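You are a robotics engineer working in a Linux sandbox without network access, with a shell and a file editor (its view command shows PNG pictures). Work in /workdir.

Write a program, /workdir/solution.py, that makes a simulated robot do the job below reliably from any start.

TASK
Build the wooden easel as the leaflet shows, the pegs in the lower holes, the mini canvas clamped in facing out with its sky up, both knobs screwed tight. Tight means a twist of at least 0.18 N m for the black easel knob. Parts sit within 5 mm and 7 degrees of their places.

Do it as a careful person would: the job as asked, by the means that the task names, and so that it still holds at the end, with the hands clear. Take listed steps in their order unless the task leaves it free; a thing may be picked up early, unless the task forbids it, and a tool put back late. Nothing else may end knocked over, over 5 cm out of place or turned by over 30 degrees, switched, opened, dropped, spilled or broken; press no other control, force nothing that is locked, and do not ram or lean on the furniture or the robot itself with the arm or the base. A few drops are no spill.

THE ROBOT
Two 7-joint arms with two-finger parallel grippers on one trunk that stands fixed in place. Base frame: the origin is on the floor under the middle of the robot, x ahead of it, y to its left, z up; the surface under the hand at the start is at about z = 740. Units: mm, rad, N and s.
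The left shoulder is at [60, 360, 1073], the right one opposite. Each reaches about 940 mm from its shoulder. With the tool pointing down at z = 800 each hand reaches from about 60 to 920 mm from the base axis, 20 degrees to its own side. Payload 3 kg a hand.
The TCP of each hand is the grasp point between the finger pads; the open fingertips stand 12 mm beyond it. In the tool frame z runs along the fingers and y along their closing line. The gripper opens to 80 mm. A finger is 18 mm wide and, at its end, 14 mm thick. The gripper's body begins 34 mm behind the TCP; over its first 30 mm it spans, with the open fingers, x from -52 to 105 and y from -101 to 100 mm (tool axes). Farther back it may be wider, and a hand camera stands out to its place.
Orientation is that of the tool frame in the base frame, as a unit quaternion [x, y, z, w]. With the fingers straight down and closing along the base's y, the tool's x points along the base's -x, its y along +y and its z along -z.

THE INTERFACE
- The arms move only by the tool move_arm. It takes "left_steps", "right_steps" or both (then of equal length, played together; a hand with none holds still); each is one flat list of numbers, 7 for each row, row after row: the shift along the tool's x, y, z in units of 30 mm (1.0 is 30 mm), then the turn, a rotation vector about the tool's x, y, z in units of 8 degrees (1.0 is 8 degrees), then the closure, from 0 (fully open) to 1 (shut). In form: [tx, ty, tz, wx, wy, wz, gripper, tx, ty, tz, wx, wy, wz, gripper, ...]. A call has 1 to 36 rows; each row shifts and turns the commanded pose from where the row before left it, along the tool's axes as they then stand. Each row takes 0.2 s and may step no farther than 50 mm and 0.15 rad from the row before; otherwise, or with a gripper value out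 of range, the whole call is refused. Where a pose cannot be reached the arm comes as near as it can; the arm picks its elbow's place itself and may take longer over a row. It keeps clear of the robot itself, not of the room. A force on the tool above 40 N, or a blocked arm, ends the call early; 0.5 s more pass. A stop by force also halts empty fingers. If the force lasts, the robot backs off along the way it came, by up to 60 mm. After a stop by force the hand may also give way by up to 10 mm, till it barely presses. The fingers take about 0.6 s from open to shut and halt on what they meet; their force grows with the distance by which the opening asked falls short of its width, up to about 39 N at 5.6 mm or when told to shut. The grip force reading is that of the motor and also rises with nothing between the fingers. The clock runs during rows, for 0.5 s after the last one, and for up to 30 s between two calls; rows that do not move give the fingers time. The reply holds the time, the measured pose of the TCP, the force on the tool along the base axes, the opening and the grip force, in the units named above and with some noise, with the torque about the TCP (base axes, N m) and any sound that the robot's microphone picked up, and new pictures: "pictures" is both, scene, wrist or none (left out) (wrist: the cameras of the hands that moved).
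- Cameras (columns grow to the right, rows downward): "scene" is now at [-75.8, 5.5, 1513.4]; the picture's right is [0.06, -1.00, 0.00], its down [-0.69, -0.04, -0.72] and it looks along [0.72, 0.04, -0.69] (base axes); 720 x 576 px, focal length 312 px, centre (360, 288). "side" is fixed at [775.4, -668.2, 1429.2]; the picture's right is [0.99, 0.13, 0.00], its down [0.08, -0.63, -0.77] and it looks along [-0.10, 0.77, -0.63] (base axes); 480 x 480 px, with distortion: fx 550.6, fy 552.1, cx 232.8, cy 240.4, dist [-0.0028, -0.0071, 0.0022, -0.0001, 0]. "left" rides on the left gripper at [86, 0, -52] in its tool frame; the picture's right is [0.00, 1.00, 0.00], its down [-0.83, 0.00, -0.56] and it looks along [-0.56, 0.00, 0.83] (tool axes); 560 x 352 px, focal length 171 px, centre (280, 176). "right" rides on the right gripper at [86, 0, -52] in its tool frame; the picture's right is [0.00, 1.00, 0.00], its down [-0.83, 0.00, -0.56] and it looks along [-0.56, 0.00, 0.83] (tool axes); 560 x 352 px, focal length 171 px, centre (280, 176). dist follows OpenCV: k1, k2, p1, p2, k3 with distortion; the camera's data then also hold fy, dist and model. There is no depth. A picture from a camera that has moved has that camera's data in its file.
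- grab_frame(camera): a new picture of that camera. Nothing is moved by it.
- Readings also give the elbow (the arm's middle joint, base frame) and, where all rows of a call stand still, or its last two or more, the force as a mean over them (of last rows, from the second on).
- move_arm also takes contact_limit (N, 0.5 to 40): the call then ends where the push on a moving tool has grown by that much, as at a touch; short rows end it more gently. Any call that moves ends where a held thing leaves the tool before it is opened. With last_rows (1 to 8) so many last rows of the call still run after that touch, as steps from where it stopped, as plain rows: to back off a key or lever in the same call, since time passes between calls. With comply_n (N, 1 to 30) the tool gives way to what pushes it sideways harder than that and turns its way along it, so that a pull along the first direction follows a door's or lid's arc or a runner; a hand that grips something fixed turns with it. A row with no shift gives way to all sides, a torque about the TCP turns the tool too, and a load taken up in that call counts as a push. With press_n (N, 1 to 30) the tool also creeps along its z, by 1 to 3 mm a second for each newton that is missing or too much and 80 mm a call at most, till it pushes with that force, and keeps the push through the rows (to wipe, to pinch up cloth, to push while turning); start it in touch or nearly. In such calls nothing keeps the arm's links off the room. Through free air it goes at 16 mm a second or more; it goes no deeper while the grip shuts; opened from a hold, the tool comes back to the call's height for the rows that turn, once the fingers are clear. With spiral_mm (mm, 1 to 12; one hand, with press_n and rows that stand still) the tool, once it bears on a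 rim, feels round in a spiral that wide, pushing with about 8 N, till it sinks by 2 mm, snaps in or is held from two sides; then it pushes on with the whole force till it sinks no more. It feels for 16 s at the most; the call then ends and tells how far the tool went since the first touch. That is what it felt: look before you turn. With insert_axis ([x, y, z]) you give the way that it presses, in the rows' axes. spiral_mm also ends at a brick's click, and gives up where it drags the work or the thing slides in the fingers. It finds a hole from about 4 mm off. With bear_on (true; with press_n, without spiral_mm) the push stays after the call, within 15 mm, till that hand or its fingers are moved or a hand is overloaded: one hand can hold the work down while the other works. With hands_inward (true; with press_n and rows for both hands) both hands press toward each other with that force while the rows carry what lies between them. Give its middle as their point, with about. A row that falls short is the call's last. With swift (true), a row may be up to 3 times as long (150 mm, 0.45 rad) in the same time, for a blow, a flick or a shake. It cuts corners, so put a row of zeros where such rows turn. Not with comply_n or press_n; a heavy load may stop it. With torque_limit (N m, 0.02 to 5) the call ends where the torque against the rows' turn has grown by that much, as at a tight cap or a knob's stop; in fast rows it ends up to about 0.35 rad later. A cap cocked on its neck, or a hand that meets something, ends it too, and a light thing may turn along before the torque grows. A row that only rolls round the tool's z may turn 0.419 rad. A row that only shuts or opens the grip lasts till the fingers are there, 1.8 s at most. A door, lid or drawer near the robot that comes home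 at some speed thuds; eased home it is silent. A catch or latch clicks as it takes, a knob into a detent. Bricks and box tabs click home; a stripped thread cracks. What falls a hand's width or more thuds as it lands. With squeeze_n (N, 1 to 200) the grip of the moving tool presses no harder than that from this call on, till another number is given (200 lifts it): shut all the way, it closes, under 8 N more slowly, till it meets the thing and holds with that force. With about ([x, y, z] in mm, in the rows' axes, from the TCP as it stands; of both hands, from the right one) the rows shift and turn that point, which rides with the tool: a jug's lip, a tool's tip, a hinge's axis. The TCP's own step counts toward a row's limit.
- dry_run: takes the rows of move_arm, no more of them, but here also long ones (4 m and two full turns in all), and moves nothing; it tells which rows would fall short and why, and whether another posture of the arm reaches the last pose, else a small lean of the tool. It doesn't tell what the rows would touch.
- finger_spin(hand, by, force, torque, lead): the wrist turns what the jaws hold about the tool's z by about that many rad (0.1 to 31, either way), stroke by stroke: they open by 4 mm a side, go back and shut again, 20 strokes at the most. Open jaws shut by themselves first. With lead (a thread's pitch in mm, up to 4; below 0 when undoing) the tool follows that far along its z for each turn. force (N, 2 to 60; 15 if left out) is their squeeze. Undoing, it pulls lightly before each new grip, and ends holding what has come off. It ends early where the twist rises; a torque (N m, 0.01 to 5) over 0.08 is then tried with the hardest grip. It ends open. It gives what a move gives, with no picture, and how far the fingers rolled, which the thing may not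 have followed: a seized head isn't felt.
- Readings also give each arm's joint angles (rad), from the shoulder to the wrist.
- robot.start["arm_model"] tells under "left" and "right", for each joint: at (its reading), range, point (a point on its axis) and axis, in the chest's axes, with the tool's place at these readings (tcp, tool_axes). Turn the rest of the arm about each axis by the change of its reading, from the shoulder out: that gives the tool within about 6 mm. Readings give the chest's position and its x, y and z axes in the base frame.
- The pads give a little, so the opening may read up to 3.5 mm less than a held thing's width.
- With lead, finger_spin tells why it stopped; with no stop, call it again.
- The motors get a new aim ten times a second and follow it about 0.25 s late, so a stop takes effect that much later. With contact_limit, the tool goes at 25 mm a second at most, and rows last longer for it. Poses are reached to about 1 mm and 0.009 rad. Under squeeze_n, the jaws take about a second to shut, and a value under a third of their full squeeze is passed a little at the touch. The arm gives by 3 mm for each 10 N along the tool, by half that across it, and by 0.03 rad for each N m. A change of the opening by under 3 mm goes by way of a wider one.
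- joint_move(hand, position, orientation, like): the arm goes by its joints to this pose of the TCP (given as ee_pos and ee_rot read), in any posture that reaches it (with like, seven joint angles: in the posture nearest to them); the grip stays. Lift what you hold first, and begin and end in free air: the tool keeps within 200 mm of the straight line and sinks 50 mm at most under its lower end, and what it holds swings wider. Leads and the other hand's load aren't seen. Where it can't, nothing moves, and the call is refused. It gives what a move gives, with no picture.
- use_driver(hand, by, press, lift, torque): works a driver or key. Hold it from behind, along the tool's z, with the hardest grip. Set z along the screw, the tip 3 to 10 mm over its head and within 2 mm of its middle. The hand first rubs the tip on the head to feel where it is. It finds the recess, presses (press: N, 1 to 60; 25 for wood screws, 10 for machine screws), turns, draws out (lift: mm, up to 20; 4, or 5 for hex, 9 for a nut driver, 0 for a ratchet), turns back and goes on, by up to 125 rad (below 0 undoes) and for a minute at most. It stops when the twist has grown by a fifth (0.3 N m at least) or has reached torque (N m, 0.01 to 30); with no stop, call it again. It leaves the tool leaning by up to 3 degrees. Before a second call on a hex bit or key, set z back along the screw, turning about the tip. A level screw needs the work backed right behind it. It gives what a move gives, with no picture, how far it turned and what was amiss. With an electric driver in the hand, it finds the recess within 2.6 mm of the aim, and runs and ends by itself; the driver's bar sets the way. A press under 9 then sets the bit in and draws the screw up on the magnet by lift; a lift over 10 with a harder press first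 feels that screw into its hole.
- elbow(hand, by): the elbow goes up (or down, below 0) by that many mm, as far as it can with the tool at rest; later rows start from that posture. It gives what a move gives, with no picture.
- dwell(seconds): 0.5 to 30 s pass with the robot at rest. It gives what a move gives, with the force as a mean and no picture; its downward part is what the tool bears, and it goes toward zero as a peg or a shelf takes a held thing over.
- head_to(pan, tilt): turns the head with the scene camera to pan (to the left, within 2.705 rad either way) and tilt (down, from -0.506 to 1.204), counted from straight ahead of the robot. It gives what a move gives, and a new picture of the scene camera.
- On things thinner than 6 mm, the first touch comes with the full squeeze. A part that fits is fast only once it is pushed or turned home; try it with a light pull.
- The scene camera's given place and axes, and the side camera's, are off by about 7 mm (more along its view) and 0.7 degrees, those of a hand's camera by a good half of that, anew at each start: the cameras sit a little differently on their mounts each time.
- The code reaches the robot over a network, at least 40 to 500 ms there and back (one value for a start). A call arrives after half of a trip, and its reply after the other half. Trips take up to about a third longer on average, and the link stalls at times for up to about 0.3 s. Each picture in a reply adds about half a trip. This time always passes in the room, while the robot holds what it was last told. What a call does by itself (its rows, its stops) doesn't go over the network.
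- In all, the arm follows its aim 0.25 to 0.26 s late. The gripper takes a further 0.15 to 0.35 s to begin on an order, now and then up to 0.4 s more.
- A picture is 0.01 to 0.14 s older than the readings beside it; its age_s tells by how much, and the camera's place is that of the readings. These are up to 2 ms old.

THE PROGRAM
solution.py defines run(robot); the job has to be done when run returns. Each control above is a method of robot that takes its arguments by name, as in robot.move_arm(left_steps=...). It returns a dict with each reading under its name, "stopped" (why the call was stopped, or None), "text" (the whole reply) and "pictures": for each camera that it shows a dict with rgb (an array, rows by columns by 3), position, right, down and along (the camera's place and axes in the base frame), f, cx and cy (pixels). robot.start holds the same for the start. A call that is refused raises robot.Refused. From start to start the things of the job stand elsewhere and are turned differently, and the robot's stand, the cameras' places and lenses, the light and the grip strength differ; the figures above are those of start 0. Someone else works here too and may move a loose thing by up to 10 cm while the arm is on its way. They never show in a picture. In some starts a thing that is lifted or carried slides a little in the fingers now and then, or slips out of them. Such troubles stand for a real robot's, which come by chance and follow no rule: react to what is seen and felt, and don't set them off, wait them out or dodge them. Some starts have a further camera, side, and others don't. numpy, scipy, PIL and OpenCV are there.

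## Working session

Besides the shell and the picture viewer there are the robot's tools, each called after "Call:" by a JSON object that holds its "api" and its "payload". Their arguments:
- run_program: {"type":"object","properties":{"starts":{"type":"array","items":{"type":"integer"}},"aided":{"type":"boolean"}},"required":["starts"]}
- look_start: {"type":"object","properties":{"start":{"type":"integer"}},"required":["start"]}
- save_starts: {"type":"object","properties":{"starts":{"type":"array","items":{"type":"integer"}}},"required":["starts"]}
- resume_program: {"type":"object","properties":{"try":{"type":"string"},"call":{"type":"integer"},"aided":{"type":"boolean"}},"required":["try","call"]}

Start 0 reads:
t: 0.0
left_ee_pos: [541.9, 322.1, 1087.0]
left_ee_rot: [0.0, 1.0, 0.0, 0.0]
left_ft_force: [-1.0, -0.2, 0.5]
left_torque: [0.03, 0.01, -0.05]
left_grip_width: 80.0
left_finger_force: 0.1
left_joint angles: [-0.005, -0.204, 0.08, 2.257, 0.017, 1.087, 0.065]
left_elbow: [76.7, 354.8, 1398.1]
right_ee_pos: [642.1, -201.8, 1027.2]
right_ee_rot: [0.0, 1.0, 0.0, 0.0]
right_ft_force: [0.4, -0.1, 0.2]
right_torque: [0.01, 0.01, 0.04]
right_grip_width: 80.3
right_finger_force: 0.2
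right_joint angles: [0.192, 0.206, 0.077, 1.918, -0.019, 1.018, 0.278]
right_elbow: [199.8, -329.4, 1368.6]
chest position: [0.1, -0.0, 1073.0]
chest axes: [[1.0, 0.0, 0.0], [0.0, 1.0, 0.0], [0.0, 0.0, 1.0]]
head pan, tilt: [0.061, 0.761]
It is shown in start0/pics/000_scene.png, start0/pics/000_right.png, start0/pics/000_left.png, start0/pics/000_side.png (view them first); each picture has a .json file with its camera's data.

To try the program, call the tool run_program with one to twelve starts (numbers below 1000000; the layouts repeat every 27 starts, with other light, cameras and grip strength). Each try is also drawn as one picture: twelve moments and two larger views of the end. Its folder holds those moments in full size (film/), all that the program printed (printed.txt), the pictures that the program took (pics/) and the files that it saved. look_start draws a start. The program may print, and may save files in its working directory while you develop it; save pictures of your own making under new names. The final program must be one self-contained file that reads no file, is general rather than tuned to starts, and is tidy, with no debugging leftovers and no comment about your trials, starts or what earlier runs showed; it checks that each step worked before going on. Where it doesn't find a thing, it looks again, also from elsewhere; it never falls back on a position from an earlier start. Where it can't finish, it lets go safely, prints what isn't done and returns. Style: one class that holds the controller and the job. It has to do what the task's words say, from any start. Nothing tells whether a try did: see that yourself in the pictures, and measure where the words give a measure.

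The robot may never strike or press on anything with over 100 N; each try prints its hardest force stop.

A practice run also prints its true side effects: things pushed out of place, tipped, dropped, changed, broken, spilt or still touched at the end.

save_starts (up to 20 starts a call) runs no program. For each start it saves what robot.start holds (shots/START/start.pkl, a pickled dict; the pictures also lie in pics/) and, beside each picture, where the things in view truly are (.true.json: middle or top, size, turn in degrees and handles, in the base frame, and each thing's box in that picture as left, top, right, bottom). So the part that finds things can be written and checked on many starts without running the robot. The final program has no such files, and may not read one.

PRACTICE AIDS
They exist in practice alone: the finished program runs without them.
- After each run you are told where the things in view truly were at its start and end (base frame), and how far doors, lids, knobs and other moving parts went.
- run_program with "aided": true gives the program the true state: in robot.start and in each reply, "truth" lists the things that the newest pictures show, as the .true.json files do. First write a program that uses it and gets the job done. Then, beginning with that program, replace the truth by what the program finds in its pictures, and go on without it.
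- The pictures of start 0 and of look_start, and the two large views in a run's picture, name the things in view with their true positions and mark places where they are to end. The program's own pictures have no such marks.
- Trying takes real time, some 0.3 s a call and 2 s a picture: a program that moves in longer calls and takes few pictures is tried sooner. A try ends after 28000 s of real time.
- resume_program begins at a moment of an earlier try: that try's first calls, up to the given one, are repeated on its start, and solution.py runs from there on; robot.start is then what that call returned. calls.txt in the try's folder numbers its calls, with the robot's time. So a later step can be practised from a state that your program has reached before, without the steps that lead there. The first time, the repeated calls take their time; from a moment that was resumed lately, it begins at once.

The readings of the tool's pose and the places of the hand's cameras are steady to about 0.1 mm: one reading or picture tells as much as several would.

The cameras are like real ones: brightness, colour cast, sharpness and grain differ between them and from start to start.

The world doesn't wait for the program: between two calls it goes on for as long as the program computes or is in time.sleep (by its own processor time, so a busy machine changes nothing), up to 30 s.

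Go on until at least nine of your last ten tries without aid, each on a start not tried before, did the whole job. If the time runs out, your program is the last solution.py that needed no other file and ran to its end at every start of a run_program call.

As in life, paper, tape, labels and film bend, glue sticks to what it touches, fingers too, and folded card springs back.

```bash
cd /workdir; ls -laR . | head -100; nproc; free -g; python3 -c "import sys, numpy, scipy, cv2, PIL; print(sys.version, numpy.__version__, scipy.__version__, cv2.__version__, PIL.__version__)"
```

```text
.:
total 16
drwxr-xr-x  4 agent agent 4096 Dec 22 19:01 .
drwxr-xr-x 22 root  root  4096 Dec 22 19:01 ..
drwxr-xr-x  2 agent agent 4096 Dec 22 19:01 pics
drwxr-xr-x  3 agent agent 4096 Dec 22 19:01 start0

./pics:
total 8
drwxr-xr-x 2 agent agent 4096 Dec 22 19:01 .
drwxr-xr-x 4 agent agent 4096 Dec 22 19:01 ..

./start0:
total 12
drwxr-xr-x 3 agent agent 4096 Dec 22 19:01 .
drwxr-xr-x 4 agent agent 4096 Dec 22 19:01 ..
drwxr-xr-x 2 agent agent 4096 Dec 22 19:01 pics

./start0/pics:
total 1372
drwxr-xr-x 2 agent agent   4096 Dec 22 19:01 .
drwxr-xr-x 3 agent agent   4096 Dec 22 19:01 ..
-rw-r--r-- 1 agent agent    194 Jan  1  1970 000_left.json
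-rw-r--r-- 1 agent agent 251936 Jan  1  1970 000_left.png
-rw-r--r-- 1 agent agent    194 Jan  1  1970 000_right.json
-rw-r--r-- 1 agent agent 296138 Jan  1  1970 000_right.png
-rw-r--r-- 1 agent agent    193 Jan  1  1970 000_scene.json
-rw-r--r-- 1 agent agent 519345 Jan  1  1970 000_scene.png
-rw-r--r-- 1 agent agent    274 Jan  1  1970 000_side.json
-rw-r--r-- 1 agent agent 303568 Jan  1  1970 000_side.png
2
               total        used        free      shared  buff/cache   available
Mem:               3           0           3           0           0           3
Swap:              0           0           0
3.13.15 (main, Aug  5 2026, 12:25:43) [GCC 15.3.0] 2.3.5 1.16.1 4.12.0 12.3.0
```

View /workdir/start0/pics/000_scene.png

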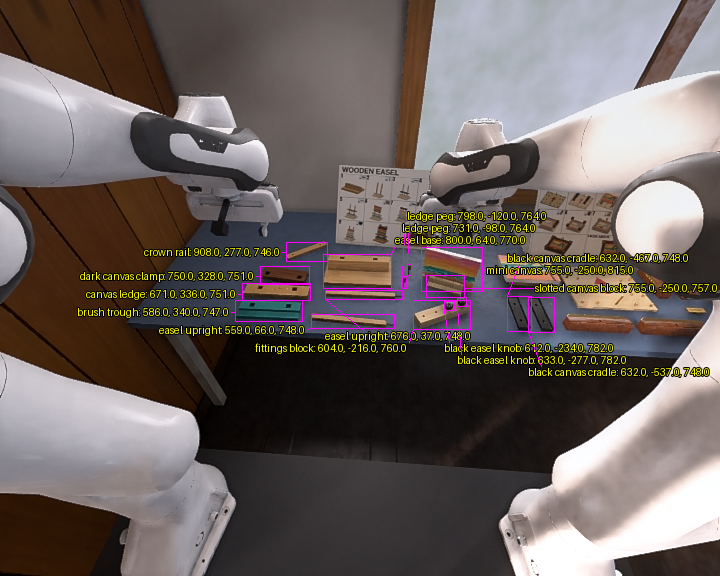

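View /workdir/start0/pics/000_right.png

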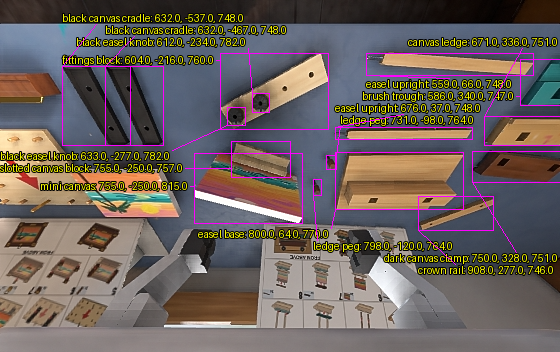

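View /workdir/start0/pics/000_left.png

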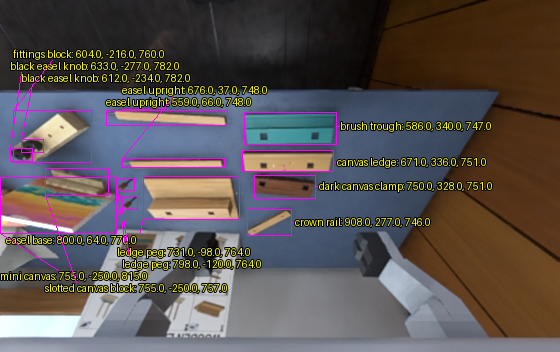

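View /workdir/start0/pics/000_side.png

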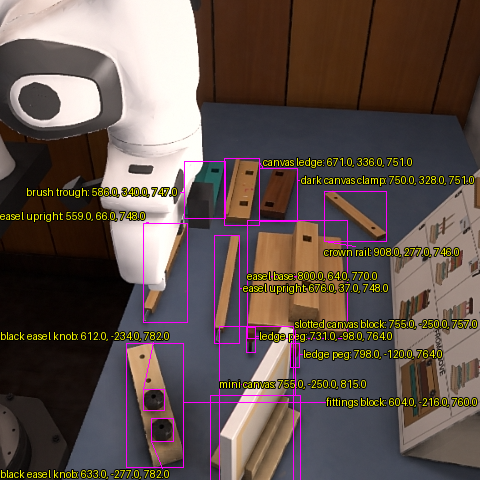

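Call:
{"api": "save_starts", "payload": {"starts": [0,1,2,3,4,5,6,7,8,9,10,11,12,13]}}

```text
shots/0: start.pkl, pics/000_scene.true.json, pics/000_right.true.json, pics/000_left.true.json, pics/000_side.true.json
shots/1: start.pkl, pics/000_scene.true.json, pics/000_right.true.json, pics/000_left.true.json, pics/000_side.true.json
shots/2: start.pkl, pics/000_scene.true.json, pics/000_right.true.json, pics/000_left.true.json, pics/000_side.true.json
shots/3: start.pkl, pics/000_scene.true.json, pics/000_right.true.json, pics/000_left.true.json, pics/000_side.true.json
shots/4: start.pkl, pics/000_scene.true.json, pics/000_right.true.json, pics/000_left.true.json, pics/000_side.true.json
shots/5: start.pkl, pics/000_scene.true.json, pics/000_right.true.json, pics/000_left.true.json, pics/000_side.true.json
shots/6: start.pkl, pics/000_scene.true.json, pics/000_right.true.json, pics/000_left.true.json, pics/000_side.true.json
shots/7: start.pkl, pics/000_scene.true.json, pics/000_right.true.json, pics/000_left.true.json, pics/000_side.true.json
shots/8: start.pkl, pics/000_scene.true.json, pics/000_right.true.json, pics/000_left.true.json, pics/000_side.true.json
shots/9: start.pkl, pics/000_scene.true.json, pics/000_right.true.json, pics/000_left.true.json, pics/000_side.true.json
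shots/10: start.pkl, pics/000_scene.true.json, pics/000_right.true.json, pics/000_left.true.json, pics/000_side.true.json
shots/11: start.pkl, pics/000_scene.true.json, pics/000_right.true.json, pics/000_left.true.json, pics/000_side.true.json
shots/12: start.pkl, pics/000_scene.true.json, pics/000_right.true.json, pics/000_left.true.json, pics/000_side.true.json
shots/13: start.pkl, pics/000_scene.true.json, pics/000_right.true.json, pics/000_left.true.json, pics/000_side.true.json
```

```bash
cd /workdir; cat start0/pics/*.json; ls shots shots/0 shots/0/pics; cat shots/0/pics/*scene.true.json
```

```text
{"position": [455.5, 321.2, 1139.3], "right": [-0.0009, 1.0, -0.0009], "down": [0.8281, 0.0013, 0.5606], "along": [0.5606, -0.0003, -0.8281], "f": 171.2, "cx": 280.0, "cy": 176.0, "age_s": 0.03}{"position": [556.3, -201.1, 1079.3], "right": [-0.0007, 1.0, -0.0009], "down": [0.8279, 0.0011, 0.561], "along": [0.561, -0.0004, -0.8279], "f": 171.2, "cx": 280.0, "cy": 176.0, "age_s": 0.028}{"position": [-75.8, 5.5, 1513.4], "right": [0.0617, -0.9981, 0.0], "down": [-0.688, -0.0426, -0.7245], "along": [0.7231, 0.0447, -0.6893], "f": 312.1, "cx": 360.0, "cy": 288.0, "age_s": 0.034}{"position": [775.4, -668.2, 1429.2], "right": [0.992, 0.1263, 0.0], "down": [0.0801, -0.6289, -0.7733], "along": [-0.0977, 0.7671, -0.634], "f": 550.6, "cx": 232.8, "cy": 240.4, "fy": 552.1, "dist": [-0.0028, -0.0071, 0.0022, -0.0001, 0], "model": "radial", "age_s": 0.064}shots:
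0
1
10
11
12
13
2
3
4
5
6
7
8
9

shots/0:
pics
start.pkl

shots/0/pics:
000_left.json
000_left.png
000_left.true.json
000_right.json
000_right.png
000_right.true.json
000_scene.json
000_scene.png
000_scene.true.json
000_side.json
000_side.png
000_side.true.json
{"time_s": 0.0, "things": [{"name": "easel base", "centre": [800.0, 64.0, 770.0], "size": [240.0, 160.0, 60.0], "yaw": -90.0, "tilt": 0, "foot_top_z": [740.0, 800.0], "box": [323, 254, 391, 288]}, {"name": "easel upright", "centre": [559.0, 66.0, 748.0], "size": [16.0, 16.0, 260.0], "yaw": 87.0, "tilt": 90, "foot_top_z": [740.0, 756.0], "box": [311, 314, 394, 328]}, {"name": "ledge peg", "centre": [731.0, -98.0, 764.0], "size": [14.0, 14.0, 48.0], "yaw": -132.0, "tilt": 0, "foot_top_z": [740.0, 788.0], "box": [402, 276, 406, 288]}, {"name": "easel upright", "centre": [676.0, 37.0, 748.0], "size": [16.0, 16.0, 260.0], "yaw": 91.0, "tilt": 90, "foot_top_z": [740.0, 756.0], "box": [325, 290, 402, 299]}, {"name": "ledge peg", "centre": [798.0, -120.0, 764.0], "size": [14.0, 14.0, 48.0], "yaw": -162.0, "tilt": 0, "foot_top_z": [740.0, 788.0], "box": [407, 264, 411, 275]}, {"name": "brush trough", "centre": [586.0, 340.0, 747.0], "size": [200.0, 68.0, 14.0], "yaw": -89.0, "tilt": 0, "foot_top_z": [740.0, 754.0], "box": [235, 300, 302, 321]}, {"name": "canvas ledge", "centre": [671.0, 336.0, 751.0], "size": [220.0, 53.0, 23.0], "yaw": -90.0, "tilt": 0, "foot_top_z": [740.0, 763.0], "box": [242, 283, 310, 300]}, {"name": "dark canvas clamp", "centre": [750.0, 328.0, 751.0], "size": [164.0, 53.0, 23.0], "yaw": 83.0, "tilt": 0, "foot_top_z": [740.0, 763.0], "box": [260, 266, 309, 284]}, {"name": "crown rail", "centre": [908.0, 277.0, 746.0], "size": [170.0, 24.0, 12.0], "yaw": -53.0, "tilt": 0, "foot_top_z": [740.0, 752.0],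 "box": [286, 242, 327, 261]}, {"name": "mini canvas", "centre": [755.0, -250.0, 815.0], "size": [178.0, 16.0, 127.0], "yaw": -110.0, "tilt": 0, "foot_top_z": [752.0, 879.0], "box": [421, 247, 482, 291]}, {"name": "black easel knob", "centre": [612.0, -234.0, 782.0], "size": [28.0, 28.0, 20.0], "yaw": -64.0, "tilt": 0, "foot_top_z": [772.0, 792.0], "box": [444, 301, 454, 310]}, {"name": "black easel knob", "centre": [633.0, -277.0, 782.0], "size": [28.0, 28.0, 20.0], "yaw": -64.0, "tilt": 0, "foot_top_z": [772.0, 792.0], "box": [457, 297, 466, 306]}, {"name": "fittings block", "centre": [604.0, -216.0, 760.0], "size": [180.0, 40.0, 40.0], "yaw": -64.0, "tilt": 0, "foot_top_z": [740.0, 780.0], "box": [413, 300, 470, 329]}, {"name": "slotted canvas block", "centre": [755.0, -250.0, 757.0], "size": [120.0, 80.0, 34.0], "yaw": -110.0, "tilt": 0, "foot_top_z": [740.0, 774.0], "box": [426, 275, 464, 297]}, {"name": "black canvas cradle", "centre": [632.0, -467.0, 748.0], "size": [32.0, 136.0, 16.0], "yaw": -90.0, "tilt": 0, "foot_top_z": [740.0, 756.0], "box": [507, 296, 531, 331]}, {"name": "black canvas cradle", "centre": [632.0, -537.0, 748.0], "size": [32.0, 136.0, 16.0], "yaw": -90.0, "tilt": 0, "foot_top_z": [740.0, 756.0], "box": [528, 297, 554, 332]}]}
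```

Call:
{"api": "save_starts", "payload": {"starts": [14,15,16,17,18,19,20,21,22,23,24,25,26]}}

```text
shots/14: start.pkl, pics/000_scene.true.json, pics/000_right.true.json, pics/000_left.true.json, pics/000_side.true.json
shots/15: start.pkl, pics/000_scene.true.json, pics/000_right.true.json, pics/000_left.true.json, pics/000_side.true.json
shots/16: start.pkl, pics/000_scene.true.json, pics/000_right.true.json, pics/000_left.true.json, pics/000_side.true.json
shots/17: start.pkl, pics/000_scene.true.json, pics/000_right.true.json, pics/000_left.true.json, pics/000_side.true.json
shots/18: start.pkl, pics/000_scene.true.json, pics/000_right.true.json, pics/000_left.true.json, pics/000_side.true.json
shots/19: start.pkl, pics/000_scene.true.json, pics/000_right.true.json, pics/000_left.true.json, pics/000_side.true.json
shots/20: start.pkl, pics/000_scene.true.json, pics/000_right.true.json, pics/000_left.true.json, pics/000_side.true.json
shots/21: start.pkl, pics/000_scene.true.json, pics/000_right.true.json, pics/000_left.true.json, pics/000_side.true.json
shots/22: start.pkl, pics/000_scene.true.json, pics/000_right.true.json, pics/000_left.true.json, pics/000_side.true.json
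shots/23: start.pkl, pics/000_scene.true.json, pics/000_right.true.json, pics/000_left.true.json, pics/000_side.true.json
shots/24: start.pkl, pics/000_scene.true.json, pics/000_right.true.json, pics/000_left.true.json, pics/000_side.true.json
shots/25: start.pkl, pics/000_scene.true.json, pics/000_right.true.json, pics/000_left.true.json, pics/000_side.true.json
shots/26: start.pkl, pics/000_scene.true.json, pics/000_right.true.json, pics/000_left.true.json, pics/000_side.true.json
```

```bash
cd /workdir; python3 -c "
import pickle, numpy as np
d=pickle.load(open('shots/0/start.pkl','rb'))
for k,v in d.items():
    if k=='pictures':
        for c,p in v.items(): print(c,{a:(b.shape if a=='rgb' else b) for a,b in p.items()})
    else: print(k,repr(v))
"
python3 - <<'E'
import json,glob
for s in range(14):
    th={}
    for f in glob.glob(f'/workdir/shots/{s}/pics/*.true.json'):
        for t in json.load(open(f))['things']:
            th[(t['name'],tuple(t['centre']))]=t
    print('--',s)
    for k in sorted(th):
        t=th[k]; print('  ',t['name'],t['centre'],t['size'],t['yaw'],t['tilt'],t['foot_top_z'], {a:b for a,b in t.items() if a not in ('name','centre','size','yaw','tilt','foot_top_z','box')} or '')
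E
```

```text
stopped None
text 't: 0.0\nleft_ee_pos: [541.9, 322.1, 1087.0]\nleft_ee_rot: [0.0, 1.0, 0.0, 0.0]\nleft_ft_force: [-1.0, -0.2, 0.5]\nleft_torque: [0.03, 0.01, -0.05]\nleft_grip_width: 80.0\nleft_finger_force: 0.1\nleft_joint angles: [-0.005, -0.204, 0.08, 2.257, 0.017, 1.087, 0.065]\nleft_elbow: [76.7, 354.8, 1398.1]\nright_ee_pos: [642.1, -201.8, 1027.2]\nright_ee_rot: [0.0, 1.0, 0.0, 0.0]\nright_ft_force: [0.4, -0.1, 0.2]\nright_torque: [0.01, 0.01, 0.04]\nright_grip_width: 80.3\nright_finger_force: 0.2\nright_joint angles: [0.192, 0.206, 0.077, 1.918, -0.019, 1.018, 0.278]\nright_elbow: [199.8, -329.4, 1368.6]\nchest position: [0.1, -0.0, 1073.0]\nchest axes: [[1.0, 0.0, 0.0], [0.0, 1.0, 0.0], [0.0, 0.0, 1.0]]\nhead pan, tilt: [0.061, 0.761]'
t 0.0
left_ee_pos [541.9, 322.1, 1087.0]
left_ee_rot [0.0, 1.0, 0.0, 0.0]
left_ft_force [-1.0, -0.2, 0.5]
left_torque [0.03, 0.01, -0.05]
left_grip_width 80.0
left_finger_force 0.1
left_joint angles [-0.005, -0.204, 0.08, 2.257, 0.017, 1.087, 0.065]
left_elbow [76.7, 354.8, 1398.1]
right_ee_pos [642.1, -201.8, 1027.2]
right_ee_rot [0.0, 1.0, 0.0, 0.0]
right_ft_force [0.4, -0.1, 0.2]
right_torque [0.01, 0.01, 0.04]
right_grip_width 80.3
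right_finger_force 0.2
right_joint angles [0.192, 0.206, 0.077, 1.918, -0.019, 1.018, 0.278]
right_elbow [199.8, -329.4, 1368.6]
chest position [0.1, -0.0, 1073.0]
chest axes [[1.0, 0.0, 0.0], [0.0, 1.0, 0.0], [0.0, 0.0, 1.0]]
head pan, tilt [0.061, 0.761]
scene {'position': array([ -75.8,    5.5, 1513.4]), 'right': array([ 0.0617, -0.9981,  0.    ]), 'down': array([-0.688 , -0.0426, -0.7245]), 'along': array([ 0.7231,  0.0447, -0.6893]), 'f': 312.1, 'cx': 360.0, 'cy': 288.0, 'age_s': 0.034, 'rgb': (576, 720, 3)}
right {'position': array([ 556.3, -201.1, 1079.3]), 'right': array([-7.e-04,  1.e+00, -9.e-04]), 'down': array([0.8279, 0.0011, 0.561 ]), 'along': array([ 5.610e-01, -4.000e-04, -8.279e-01]), 'f': 171.2, 'cx': 280.0, 'cy': 176.0, 'age_s': 0.028, 'rgb': (352, 560, 3)}
left {'position': array([ 455.5,  321.2, 1139.3]), 'right': array([-9.e-04,  1.e+00, -9.e-04]), 'down': array([0.8281, 0.0013, 0.5606]), 'along': array([ 5.606e-01, -3.000e-04, -8.281e-01]), 'f': 171.2, 'cx': 280.0, 'cy': 176.0, 'age_s': 0.03, 'rgb': (352, 560, 3)}
side {'position': array([ 775.4, -668.2, 1429.2]), 'right': array([0.992 , 0.1263, 0.    ]), 'down': array([ 0.0801, -0.6289, -0.7733]), 'along': array([-0.0977,  0.7671, -0.634 ]), 'f': 550.6, 'cx': 232.8, 'cy': 240.4, 'fy': 552.1, 'dist': array([-0.0028, -0.0071,  0.0022, -0.0001,  0.    ]), 'model': 'radial', 'age_s': 0.064, 'rgb': (480, 480, 3)}
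arm_model {'left': {'at': [-0.00559, -0.20368, 0.07976, 2.25706, 0.01833, 1.08769, 0.06423], 'range': [[-2.86234, 2.86234], [-1.72788, 1.72788], [-2.86234, 2.86234], [0.10472, 3.03687], [-2.86234, 2.86234], [-0.57596, 3.12414], [-3.64774, 2.07694]], 'point': [[60.0, 360.0, 0.0], [60.0, 360.0, 0.0], [-3.9, 359.6, 309.5], [76.6, 353.5, 326.1], [454.1, 327.8, 220.8], [454.1, 327.8, 220.8], [541.9, 322.2, 113.8]], 'axis': [[0.0, 0.0, -1.0], [-0.0056, 1.0, 0.0], [0.2023, 0.0011, -0.9793], [0.0725, 0.9972, 0.0161], [-0.8837, 0.0567, 0.4646], [0.064, 0.998, 0.0], [0.0, 0.0, 1.0]], 'slides': [False, False, False, False, False, False, False], 'tcp': [541.9, 322.1, 13.8], 'tool_axes': [[-1.0, -0.0001, 0.0], [-0.0001, 1.0, 0.0], [0.0, 0.0, -1.0]]}, 'right': {'at': [0.19268, 0.20543, 0.07697, 1.91881, -0.0185, 1.01788, 0.27786], 'range': [[-2.86234, 2.86234], [-1.72788, 1.72788], [-2.86234, 2.86234], [0.10472, 3.03687], [-2.86234, 2.86234], [-0.57596, 3.12414], [-3.64774, 2.07694]], 'point': [[60.0, -360.0, 0.0], [60.0, -360.0, 0.0], [123.3, -347.6, 309.4], [201.1, -326.0, 292.6], [557.4, -225.9, 161.1], [557.4, -225.9, 161.1], [642.1, -201.8, 54.1]], 'axis': [[0.0, 0.0, 1.0], [-0.1916, 0.9815, 0.0], [0.2003, 0.0391, 0.979], [-0.2649, 0.9641, 0.0157], [0.8184, 0.2334, -0.5252], [-0.2743, 0.9617, 0.0], [0.0001, 0.0, -1.0]], 'slides': [False, False, False, False, False, False, False], 'tcp': [642.1, -201.8, -45.9], 'tool_axes': [[-1.0, 0.0, -0.0001], [0.0, 1.0, 0.0], [0.0001, 0.0, -1.0]]}}
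-- 0
   black canvas cradle [632.0, -537.0, 748.0] [32.0, 136.0, 16.0] -90.0 0 [740.0, 756.0] 
   black canvas cradle [632.0, -467.0, 748.0] [32.0, 136.0, 16.0] -90.0 0 [740.0, 756.0] 
   black easel knob [612.0, -234.0, 782.0] [28.0, 28.0, 20.0] -64.0 0 [772.0, 792.0] 
   black easel knob [633.0, -277.0, 782.0] [28.0, 28.0, 20.0] -64.0 0 [772.0, 792.0] 
   brush trough [586.0, 340.0, 747.0] [200.0, 68.0, 14.0] -89.0 0 [740.0, 754.0] 
   canvas ledge [671.0, 336.0, 751.0] [220.0, 53.0, 23.0] -90.0 0 [740.0, 763.0] 
   crown rail [908.0, 277.0, 746.0] [170.0, 24.0, 12.0] -53.0 0 [740.0, 752.0] 
   dark canvas clamp [750.0, 328.0, 751.0] [164.0, 53.0, 23.0] 83.0 0 [740.0, 763.0] 
   easel base [800.0, 64.0, 770.0] [240.0, 160.0, 60.0] -90.0 0 [740.0, 800.0] 
   easel upright [559.0, 66.0, 748.0] [16.0, 16.0, 260.0] 87.0 90 [740.0, 756.0] 
   easel upright [676.0, 37.0, 748.0] [16.0, 16.0, 260.0] 91.0 90 [740.0, 756.0] 
   fittings block [604.0, -216.0, 760.0] [180.0, 40.0, 40.0] -64.0 0 [740.0, 780.0] 
   ledge peg [731.0, -98.0, 764.0] [14.0, 14.0, 48.0] -132.0 0 [740.0, 788.0] 
   ledge peg [798.0, -120.0, 764.0] [14.0, 14.0, 48.0] -162.0 0 [740.0, 788.0] 
   mini canvas [755.0, -250.0, 815.0] [178.0, 16.0, 127.0] -110.0 0 [752.0, 879.0] 
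   slotted canvas block [755.0, -250.0, 757.0] [120.0, 80.0, 34.0] -110.0 0 [740.0, 774.0] 
-- 1
   black canvas cradle [632.0, -517.0, 748.0] [32.0, 136.0, 16.0] -90.0 0 [740.0, 756.0] 
   black easel knob [546.0, -354.0, 782.0] [28.0, 28.0, 20.0] -91.0 0 [772.0, 792.0] 
   black easel knob [547.0, -306.0, 782.0] [28.0, 28.0, 20.0] -91.0 0 [772.0, 792.0] 
   brush trough [588.0, 294.0, 747.0] [200.0, 68.0, 14.0] 76.0 0 [740.0, 754.0] 
   canvas ledge [690.0, 275.0, 751.0] [220.0, 53.0, 23.0] -90.0 0 [740.0, 763.0] 
   crown rail [832.0, 280.0, 746.0] [170.0, 24.0, 12.0] -92.0 0 [740.0, 752.0] 
   dark canvas clamp [772.0, 282.0, 751.0] [164.0, 53.0, 23.0] -89.0 0 [740.0, 763.0] 
   easel base [781.0, -15.0, 770.0] [240.0, 160.0, 60.0] -76.0 0 [740.0, 800.0] 
   easel upright [581.0, 3.0, 748.0] [16.0, 16.0, 260.0] 95.0 90 [740.0, 756.0] 
   easel upright [639.0, 3.0, 748.0] [16.0, 16.0, 260.0] 86.0 90 [740.0, 756.0] 
   fittings block [547.0, -286.0, 760.0] [180.0, 40.0, 40.0] -91.0 0 [740.0, 780.0] 
   ledge peg [691.0, -288.0, 764.0] [14.0, 14.0, 48.0] -72.0 0 [740.0, 788.0] 
   ledge peg [850.0, -177.0, 764.0] [14.0, 14.0, 48.0] -3.0 0 [740.0, 788.0] 
   mini canvas [806.0, -298.0, 815.0] [178.0, 16.0, 127.0] -76.0 0 [752.0, 879.0] 
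   slotted canvas block [806.0, -298.0, 757.0] [120.0, 80.0, 34.0] -76.0 0 [740.0, 774.0] 
-- 2
   black canvas cradle [632.0, -587.0, 748.0] [32.0, 136.0, 16.0] -90.0 0 [740.0, 756.0] 
   black canvas cradle [632.0, -517.0, 748.0] [32.0, 136.0, 16.0] -90.0 0 [740.0, 756.0] 
   black easel knob [616.0, -313.0, 782.0] [28.0, 28.0, 20.0] -86.0 0 [772.0, 792.0] 
   black easel knob [619.0, -361.0, 782.0] [28.0, 28.0, 20.0] -86.0 0 [772.0, 792.0] 
   brush trough [608.0, 369.0, 747.0] [200.0, 68.0, 14.0] -94.0 0 [740.0, 754.0] 
   canvas ledge [695.0, 217.0, 751.0] [220.0, 53.0, 23.0] -90.0 0 [740.0, 763.0] 
   crown rail [900.0, 222.0, 746.0] [170.0, 24.0, 12.0] -55.0 0 [740.0, 752.0] 
   dark canvas clamp [784.0, 244.0, 751.0] [164.0, 53.0, 23.0] -86.0 0 [740.0, 763.0] 
   easel base [777.0, -17.0, 770.0] [240.0, 160.0, 60.0] -7.0 0 [740.0, 800.0] 
   easel upright [573.0, 68.0, 748.0] [16.0, 16.0, 260.0] 88.0 90 [740.0, 756.0] 
   easel upright [620.0, -6.0, 748.0] [16.0, 16.0, 260.0] 87.0 90 [740.0, 756.0] 
   fittings block [614.0, -293.0, 760.0] [180.0, 40.0, 40.0] -86.0 0 [740.0, 780.0] 
   ledge peg [669.0, -202.0, 764.0] [14.0, 14.0, 48.0] 76.0 0 [740.0, 788.0] 
   ledge peg [836.0, -141.0, 764.0] [14.0, 14.0, 48.0] 123.0 0 [740.0, 788.0] 
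   mini canvas [797.0, -249.0, 815.0] [178.0, 16.0, 127.0] -123.0 0 [752.0, 879.0] 
   slotted canvas block [797.0, -249.0, 757.0] [120.0, 80.0, 34.0] -123.0 0 [740.0, 774.0] 
-- 3
   black easel knob [615.0, -323.0, 782.0] [28.0, 28.0, 20.0] -84.0 0 [772.0, 792.0] 
   black easel knob [620.0, -371.0, 782.0] [28.0, 28.0, 20.0] -84.0 0 [772.0, 792.0] 
   brush trough [585.0, 405.0, 747.0] [200.0, 68.0, 14.0] -75.0 0 [740.0, 754.0] 
   canvas ledge [698.0, 289.0, 751.0] [220.0, 53.0, 23.0] -88.0 0 [740.0, 763.0] 
   crown rail [892.0, 276.0, 746.0] [170.0, 24.0, 12.0] 91.0 0 [740.0, 752.0] 
   dark canvas clamp [820.0, 254.0, 751.0] [164.0, 53.0, 23.0] -82.0 0 [740.0, 763.0] 
   easel base [778.0, -4.0, 770.0] [240.0, 160.0, 60.0] 77.0 0 [740.0, 800.0] 
   easel upright [576.0, -18.0, 748.0] [16.0, 16.0, 260.0] 98.0 90 [740.0, 756.0] 
   easel upright [645.0, -15.0, 748.0] [16.0, 16.0, 260.0] 89.0 90 [740.0, 756.0] 
   fittings block [613.0, -303.0, 760.0] [180.0, 40.0, 40.0] -84.0 0 [740.0, 780.0] 
   ledge peg [548.0, -209.0, 764.0] [14.0, 14.0, 48.0] 82.0 0 [740.0, 788.0] 
   ledge peg [650.0, -184.0, 764.0] [14.0, 14.0, 48.0] -1.0 0 [740.0, 788.0] 
   mini canvas [737.0, -315.0, 815.0] [178.0, 16.0, 127.0] -63.0 0 [752.0, 879.0] 
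   slotted canvas block [737.0, -315.0, 757.0] [120.0, 80.0, 34.0] -63.0 0 [740.0, 774.0] 
-- 4
   black easel knob [649.0, -324.0, 782.0] [28.0, 28.0, 20.0] -55.0 0 [772.0, 792.0] 
   black easel knob [676.0, -364.0, 782.0] [28.0, 28.0, 20.0] -55.0 0 [772.0, 792.0] 
   brush trough [589.0, 270.0, 747.0] [200.0, 68.0, 14.0] 97.0 0 [740.0, 754.0] 
   canvas ledge [699.0, 293.0, 751.0] [220.0, 53.0, 23.0] -86.0 0 [740.0, 763.0] 
   crown rail [904.0, 203.0, 746.0] [170.0, 24.0, 12.0] 88.0 0 [740.0, 752.0] 
   dark canvas clamp [797.0, 282.0, 751.0] [164.0, 53.0, 23.0] -83.0 0 [740.0, 763.0] 
   easel base [754.0, 5.0, 770.0] [240.0, 160.0, 60.0] -98.0 0 [740.0, 800.0] 
   easel upright [591.0, 20.0, 748.0] [16.0, 16.0, 260.0] 91.0 90 [740.0, 756.0] 
   easel upright [628.0, 0.0, 748.0] [16.0, 16.0, 260.0] 90.0 90 [740.0, 756.0] 
   fittings block [637.0, -308.0, 760.0] [180.0, 40.0, 40.0] -55.0 0 [740.0, 780.0] 
   ledge peg [745.0, -166.0, 764.0] [14.0, 14.0, 48.0] -158.0 0 [740.0, 788.0] 
   ledge peg [904.0, -90.0, 764.0] [14.0, 14.0, 48.0] -46.0 0 [740.0, 788.0] 
   mini canvas [864.0, -299.0, 815.0] [178.0, 16.0, 127.0] -65.0 0 [752.0, 879.0] 
-- 5
   black canvas cradle [632.0, -517.0, 748.0] [32.0, 136.0, 16.0] -90.0 0 [740.0, 756.0] 
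   black easel knob [650.0, -311.0, 782.0] [28.0, 28.0, 20.0] -88.0 0 [772.0, 792.0] 
   black easel knob [652.0, -359.0, 782.0] [28.0, 28.0, 20.0] -88.0 0 [772.0, 792.0] 
   brush trough [592.0, 309.0, 747.0] [200.0, 68.0, 14.0] -81.0 0 [740.0, 754.0] 
   canvas ledge [688.0, 286.0, 751.0] [220.0, 53.0, 23.0] -92.0 0 [740.0, 763.0] 
   crown rail [883.0, 356.0, 746.0] [170.0, 24.0, 12.0] -90.0 0 [740.0, 752.0] 
   dark canvas clamp [781.0, 300.0, 751.0] [164.0, 53.0, 23.0] -82.0 0 [740.0, 763.0] 
   easel base [794.0, 25.0, 770.0] [240.0, 160.0, 60.0] 88.0 0 [740.0, 800.0] 
   easel upright [576.0, 27.0, 748.0] [16.0, 16.0, 260.0] 89.0 90 [740.0, 756.0] 
   easel upright [632.0, 12.0, 748.0] [16.0, 16.0, 260.0] 91.0 90 [740.0, 756.0] 
   fittings block [649.0, -291.0, 760.0] [180.0, 40.0, 40.0] -88.0 0 [740.0, 780.0] 
   ledge peg [533.0, -88.0, 764.0] [14.0, 14.0, 48.0] -13.0 0 [740.0, 788.0] 
   ledge peg [584.0, -152.0, 764.0] [14.0, 14.0, 48.0] -68.0 0 [740.0, 788.0] 
   mini canvas [786.0, -275.0, 815.0] [178.0, 16.0, 127.0] -53.0 0 [752.0, 879.0] 
   slotted canvas block [786.0, -275.0, 757.0] [120.0, 80.0, 34.0] -53.0 0 [740.0, 774.0] 
-- 6
   black easel knob [625.0, -336.0, 782.0] [28.0, 28.0, 20.0] -61.0 0 [772.0, 792.0] 
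   black easel knob [649.0, -378.0, 782.0] [28.0, 28.0, 20.0] -61.0 0 [772.0, 792.0] 
   brush trough [617.0, 289.0, 747.0] [200.0, 68.0, 14.0] 88.0 0 [740.0, 754.0] 
   canvas ledge [707.0, 285.0, 751.0] [220.0, 53.0, 23.0] -91.0 0 [740.0, 763.0] 
   crown rail [858.0, 294.0, 746.0] [170.0, 24.0, 12.0] 100.0 0 [740.0, 752.0] 
   dark canvas clamp [778.0, 270.0, 751.0] [164.0, 53.0, 23.0] -90.0 0 [740.0, 763.0] 
   easel base [795.0, 28.0, 770.0] [240.0, 160.0, 60.0] 91.0 0 [740.0, 800.0] 
   easel upright [575.0, 24.0, 748.0] [16.0, 16.0, 260.0] 99.0 90 [740.0, 756.0] 
   easel upright [628.0, 0.0, 748.0] [16.0, 16.0, 260.0] 90.0 90 [740.0, 756.0] 
   fittings block [616.0, -318.0, 760.0] [180.0, 40.0, 40.0] -61.0 0 [740.0, 780.0] 
   ledge peg [720.0, -134.0, 764.0] [14.0, 14.0, 48.0] -174.0 0 [740.0, 788.0] 
   ledge peg [773.0, -164.0, 764.0] [14.0, 14.0, 48.0] -67.0 0 [740.0, 788.0] 
   mini canvas [795.0, -309.0, 815.0] [178.0, 16.0, 127.0] -103.0 0 [752.0, 879.0] 
   slotted canvas block [795.0, -309.0, 757.0] [120.0, 80.0, 34.0] -103.0 0 [740.0, 774.0] 
-- 7
   black canvas cradle [632.0, -587.0, 748.0] [32.0, 136.0, 16.0] -90.0 0 [740.0, 756.0] 
   black canvas cradle [632.0, -517.0, 748.0] [32.0, 136.0, 16.0] -90.0 0 [740.0, 756.0] 
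   black easel knob [611.0, -394.0, 782.0] [28.0, 28.0, 20.0] -97.0 0 [772.0, 792.0] 
   black easel knob [617.0, -347.0, 782.0] [28.0, 28.0, 20.0] -97.0 0 [772.0, 792.0] 
   brush trough [577.0, 255.0, 747.0] [200.0, 68.0, 14.0] -82.0 0 [740.0, 754.0] 
   canvas ledge [690.0, 308.0, 751.0] [220.0, 53.0, 23.0] -81.0 0 [740.0, 763.0] 
   crown rail [903.0, 232.0, 746.0] [170.0, 24.0, 12.0] -100.0 0 [740.0, 752.0] 
   dark canvas clamp [786.0, 254.0, 751.0] [164.0, 53.0, 23.0] -96.0 0 [740.0, 763.0] 
   easel base [787.0, -18.0, 770.0] [240.0, 160.0, 60.0] 59.0 0 [740.0, 800.0] 
   easel upright [550.0, -63.0, 748.0] [16.0, 16.0, 260.0] 93.0 90 [740.0, 756.0] 
   easel upright [607.0, -83.0, 748.0] [16.0, 16.0, 260.0] 93.0 90 [740.0, 756.0] 
   fittings block [619.0, -327.0, 760.0] [180.0, 40.0, 40.0] -97.0 0 [740.0, 780.0] 
   ledge peg [680.0, -268.0, 764.0] [14.0, 14.0, 48.0] 164.0 0 [740.0, 788.0] 
   ledge peg [940.0, -242.0, 764.0] [14.0, 14.0, 48.0] -116.0 0 [740.0, 788.0] 
   mini canvas [761.0, -271.0, 815.0] [178.0, 16.0, 127.0] -74.0 0 [752.0, 879.0] 
   slotted canvas block [761.0, -271.0, 757.0] [120.0, 80.0, 34.0] -74.0 0 [740.0, 774.0] 
-- 8
   black canvas cradle [632.0, -587.0, 748.0] [32.0, 136.0, 16.0] -90.0 0 [740.0, 756.0] 
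   black canvas cradle [632.0, -517.0, 748.0] [32.0, 136.0, 16.0] -90.0 0 [740.0, 756.0] 
   black easel knob [612.0, -266.0, 782.0] [28.0, 28.0, 20.0] -79.0 0 [772.0, 792.0] 
   black easel knob [622.0, -313.0, 782.0] [28.0, 28.0, 20.0] -79.0 0 [772.0, 792.0] 
   brush trough [580.0, 294.0, 747.0] [200.0, 68.0, 14.0] -99.0 0 [740.0, 754.0] 
   canvas ledge [678.0, 290.0, 751.0] [220.0, 53.0, 23.0] -87.0 0 [740.0, 763.0] 
   crown rail [880.0, 340.0, 746.0] [170.0, 24.0, 12.0] -65.0 0 [740.0, 752.0] 
   dark canvas clamp [768.0, 289.0, 751.0] [164.0, 53.0, 23.0] -84.0 0 [740.0, 763.0] 
   easel base [789.0, -11.0, 770.0] [240.0, 160.0, 60.0] 91.0 0 [740.0, 800.0] 
   easel upright [554.0, 37.0, 748.0] [16.0, 16.0, 260.0] 86.0 90 [740.0, 756.0] 
   easel upright [621.0, 18.0, 748.0] [16.0, 16.0, 260.0] 86.0 90 [740.0, 756.0] 
   fittings block [608.0, -247.0, 760.0] [180.0, 40.0, 40.0] -79.0 0 [740.0, 780.0] 
   ledge peg [632.0, -422.0, 764.0] [14.0, 14.0, 48.0] 103.0 0 [740.0, 788.0] 
   ledge peg [782.0, -196.0, 764.0] [14.0, 14.0, 48.0] -122.0 0 [740.0, 788.0] 
   mini canvas [771.0, -315.0, 815.0] [178.0, 16.0, 127.0] -111.0 0 [752.0, 879.0] 
   slotted canvas block [771.0, -315.0, 757.0] [120.0, 80.0, 34.0] -111.0 0 [740.0, 774.0] 
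-- 9
   black canvas cradle [632.0, -517.0, 748.0] [32.0, 136.0, 16.0] -90.0 0 [740.0, 756.0] 
   black easel knob [614.0, -375.0, 782.0] [28.0, 28.0, 20.0] -123.0 0 [772.0, 792.0] 
   black easel knob [640.0, -334.0, 782.0] [28.0, 28.0, 20.0] -123.0 0 [772.0, 792.0] 
   brush trough [592.0, 355.0, 747.0] [200.0, 68.0, 14.0] -83.0 0 [740.0, 754.0] 
   canvas ledge [701.0, 336.0, 751.0] [220.0, 53.0, 23.0] -83.0 0 [740.0, 763.0] 
   crown rail [836.0, 403.0, 746.0] [170.0, 24.0, 12.0] 92.0 0 [740.0, 752.0] 
   dark canvas clamp [804.0, 207.0, 751.0] [164.0, 53.0, 23.0] 79.0 0 [740.0, 763.0] 
   easel base [777.0, -30.0, 770.0] [240.0, 160.0, 60.0] 90.0 0 [740.0, 800.0] 
   easel upright [570.0, 1.0, 748.0] [16.0, 16.0, 260.0] 101.0 90 [740.0, 756.0] 
   easel upright [667.0, 20.0, 748.0] [16.0, 16.0, 260.0] 91.0 90 [740.0, 756.0] 
   fittings block [650.0, -318.0, 760.0] [180.0, 40.0, 40.0] -123.0 0 [740.0, 780.0] 
   ledge peg [542.0, -306.0, 764.0] [14.0, 14.0, 48.0] 62.0 0 [740.0, 788.0] 
   ledge peg [898.0, -75.0, 764.0] [14.0, 14.0, 48.0] -118.0 0 [740.0, 788.0] 
   mini canvas [852.0, -265.0, 815.0] [178.0, 16.0, 127.0] -84.0 0 [752.0, 879.0] 
   slotted canvas block [852.0, -265.0, 757.0] [120.0, 80.0, 34.0] -84.0 0 [740.0, 774.0] 
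-- 10
   black canvas cradle [632.0, -517.0, 748.0] [32.0, 136.0, 16.0] -90.0 0 [740.0, 756.0] 
   black easel knob [664.0, -361.0, 782.0] [28.0, 28.0, 20.0] -99.0 0 [772.0, 792.0] 
   black easel knob [672.0, -313.0, 782.0] [28.0, 28.0, 20.0] -99.0 0 [772.0, 792.0] 
   brush trough [580.0, 310.0, 747.0] [200.0, 68.0, 14.0] -97.0 0 [740.0, 754.0] 
   canvas ledge [677.0, 282.0, 751.0] [220.0, 53.0, 23.0] -88.0 0 [740.0, 763.0] 
   crown rail [858.0, 284.0, 746.0] [170.0, 24.0, 12.0] -83.0 0 [740.0, 752.0] 
   dark canvas clamp [765.0, 300.0, 751.0] [164.0, 53.0, 23.0] -81.0 0 [740.0, 763.0] 
   easel base [783.0, 8.0, 770.0] [240.0, 160.0, 60.0] 102.0 0 [740.0, 800.0] 
   easel upright [556.0, 34.0, 748.0] [16.0, 16.0, 260.0] 86.0 90 [740.0, 756.0] 
   easel upright [627.0, -35.0, 748.0] [16.0, 16.0, 260.0] 87.0 90 [740.0, 756.0] 
   fittings block [675.0, -294.0, 760.0] [180.0, 40.0, 40.0] -99.0 0 [740.0, 780.0] 
   ledge peg [608.0, -251.0, 764.0] [14.0, 14.0, 48.0] -133.0 0 [740.0, 788.0] 
   ledge peg [680.0, -175.0, 764.0] [14.0, 14.0, 48.0] 125.0 0 [740.0, 788.0] 
   mini canvas [810.0, -310.0, 815.0] [178.0, 16.0, 127.0] -65.0 0 [752.0, 879.0] 
   slotted canvas block [810.0, -310.0, 757.0] [120.0, 80.0, 34.0] -65.0 0 [740.0, 774.0] 
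-- 11
   black canvas cradle [632.0, -517.0, 748.0] [32.0, 136.0, 16.0] -90.0 0 [740.0, 756.0] 
   black easel knob [575.0, -297.0, 782.0] [28.0, 28.0, 20.0] -118.0 0 [772.0, 792.0] 
   black easel knob [598.0, -254.0, 782.0] [28.0, 28.0, 20.0] -118.0 0 [772.0, 792.0] 
   brush trough [587.0, 328.0, 747.0] [200.0, 68.0, 14.0] -88.0 0 [740.0, 754.0] 
   canvas ledge [681.0, 320.0, 751.0] [220.0, 53.0, 23.0] 93.0 0 [740.0, 763.0] 
   crown rail [883.0, 313.0, 746.0] [170.0, 24.0, 12.0] -78.0 0 [740.0, 752.0] 
   dark canvas clamp [796.0, 295.0, 751.0] [164.0, 53.0, 23.0] -88.0 0 [740.0, 763.0] 
   easel base [755.0, 33.0, 770.0] [240.0, 160.0, 60.0] 90.0 0 [740.0, 800.0] 
   easel upright [541.0, 56.0, 748.0] [16.0, 16.0, 260.0] 92.0 90 [740.0, 756.0] 
   easel upright [594.0, 14.0, 748.0] [16.0, 16.0, 260.0] 97.0 90 [740.0, 756.0] 
   fittings block [608.0, -237.0, 760.0] [180.0, 40.0, 40.0] -118.0 0 [740.0, 780.0] 
   ledge peg [649.0, -367.0, 764.0] [14.0, 14.0, 48.0] -11.0 0 [740.0, 788.0] 
   ledge peg [774.0, -192.0, 764.0] [14.0, 14.0, 48.0] -20.0 0 [740.0, 788.0] 
   mini canvas [754.0, -307.0, 815.0] [178.0, 16.0, 127.0] -92.0 0 [752.0, 879.0] 
   slotted canvas block [754.0, -307.0, 757.0] [120.0, 80.0, 34.0] -92.0 0 [740.0, 774.0] 
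-- 12
   black canvas cradle [632.0, -517.0, 748.0] [32.0, 136.0, 16.0] -90.0 0 [740.0, 756.0] 
   black easel knob [600.0, -336.0, 782.0] [28.0, 28.0, 20.0] -106.0 0 [772.0, 792.0] 
   black easel knob [613.0, -290.0, 782.0] [28.0, 28.0, 20.0] -106.0 0 [772.0, 792.0] 
   brush trough [567.0, 271.0, 747.0] [200.0, 68.0, 14.0] -89.0 0 [740.0, 754.0] 
   canvas ledge [684.0, 314.0, 751.0] [220.0, 53.0, 23.0] -95.0 0 [740.0, 763.0] 
   crown rail [898.0, 240.0, 746.0] [170.0, 24.0, 12.0] -124.0 0 [740.0, 752.0] 
   dark canvas clamp [781.0, 330.0, 751.0] [164.0, 53.0, 23.0] -97.0 0 [740.0, 763.0] 
   easel base [747.0, -2.0, 770.0] [240.0, 160.0, 60.0] -97.0 0 [740.0, 800.0] 
   easel upright [589.0, -17.0, 748.0] [16.0, 16.0, 260.0] 89.0 90 [740.0, 756.0] 
   easel upright [628.0, 0.0, 748.0] [16.0, 16.0, 260.0] 90.0 90 [740.0, 756.0] 
   fittings block [619.0, -271.0, 760.0] [180.0, 40.0, 40.0] -106.0 0 [740.0, 780.0] 
   ledge peg [556.0, -461.0, 764.0] [14.0, 14.0, 48.0] -54.0 0 [740.0, 788.0] 
   ledge peg [734.0, -423.0, 764.0] [14.0, 14.0, 48.0] 47.0 0 [740.0, 788.0] 
   mini canvas [744.0, -246.0, 815.0] [178.0, 16.0, 127.0] -115.0 0 [752.0, 879.0] 
   slotted canvas block [744.0, -246.0, 757.0] [120.0, 80.0, 34.0] -115.0 0 [740.0, 774.0] 
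-- 13
   black canvas cradle [632.0, -517.0, 748.0] [32.0, 136.0, 16.0] -90.0 0 [740.0, 756.0] 
   black easel knob [610.0, -330.0, 782.0] [28.0, 28.0, 20.0] -85.0 0 [772.0, 792.0] 
   black easel knob [614.0, -377.0, 782.0] [28.0, 28.0, 20.0] -85.0 0 [772.0, 792.0] 
   brush trough [583.0, 332.0, 747.0] [200.0, 68.0, 14.0] -98.0 0 [740.0, 754.0] 
   canvas ledge [699.0, 274.0, 751.0] [220.0, 53.0, 23.0] -86.0 0 [740.0, 763.0] 
   crown rail [867.0, 379.0, 746.0] [170.0, 24.0, 12.0] -144.0 0 [740.0, 752.0] 
   dark canvas clamp [791.0, 208.0, 751.0] [164.0, 53.0, 23.0] -90.0 0 [740.0, 763.0] 
   easel base [773.0, -38.0, 770.0] [240.0, 160.0, 60.0] 91.0 0 [740.0, 800.0] 
   easel upright [543.0, 10.0, 748.0] [16.0, 16.0, 260.0] 86.0 90 [740.0, 756.0] 
   easel upright [630.0, -10.0, 748.0] [16.0, 16.0, 260.0] 94.0 90 [740.0, 756.0] 
   fittings block [608.0, -310.0, 760.0] [180.0, 40.0, 40.0] -85.0 0 [740.0, 780.0] 
   ledge peg [707.0, -208.0, 764.0] [14.0, 14.0, 48.0] 70.0 0 [740.0, 788.0] 
   ledge peg [900.0, -312.0, 764.0] [14.0, 14.0, 48.0] 25.0 0 [740.0, 788.0] 
   mini canvas [800.0, -275.0, 815.0] [178.0, 16.0, 127.0] -90.0 0 [752.0, 879.0] 
   slotted canvas block [800.0, -275.0, 757.0] [120.0, 80.0, 34.0] -90.0 0 [740.0, 774.0] 
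```

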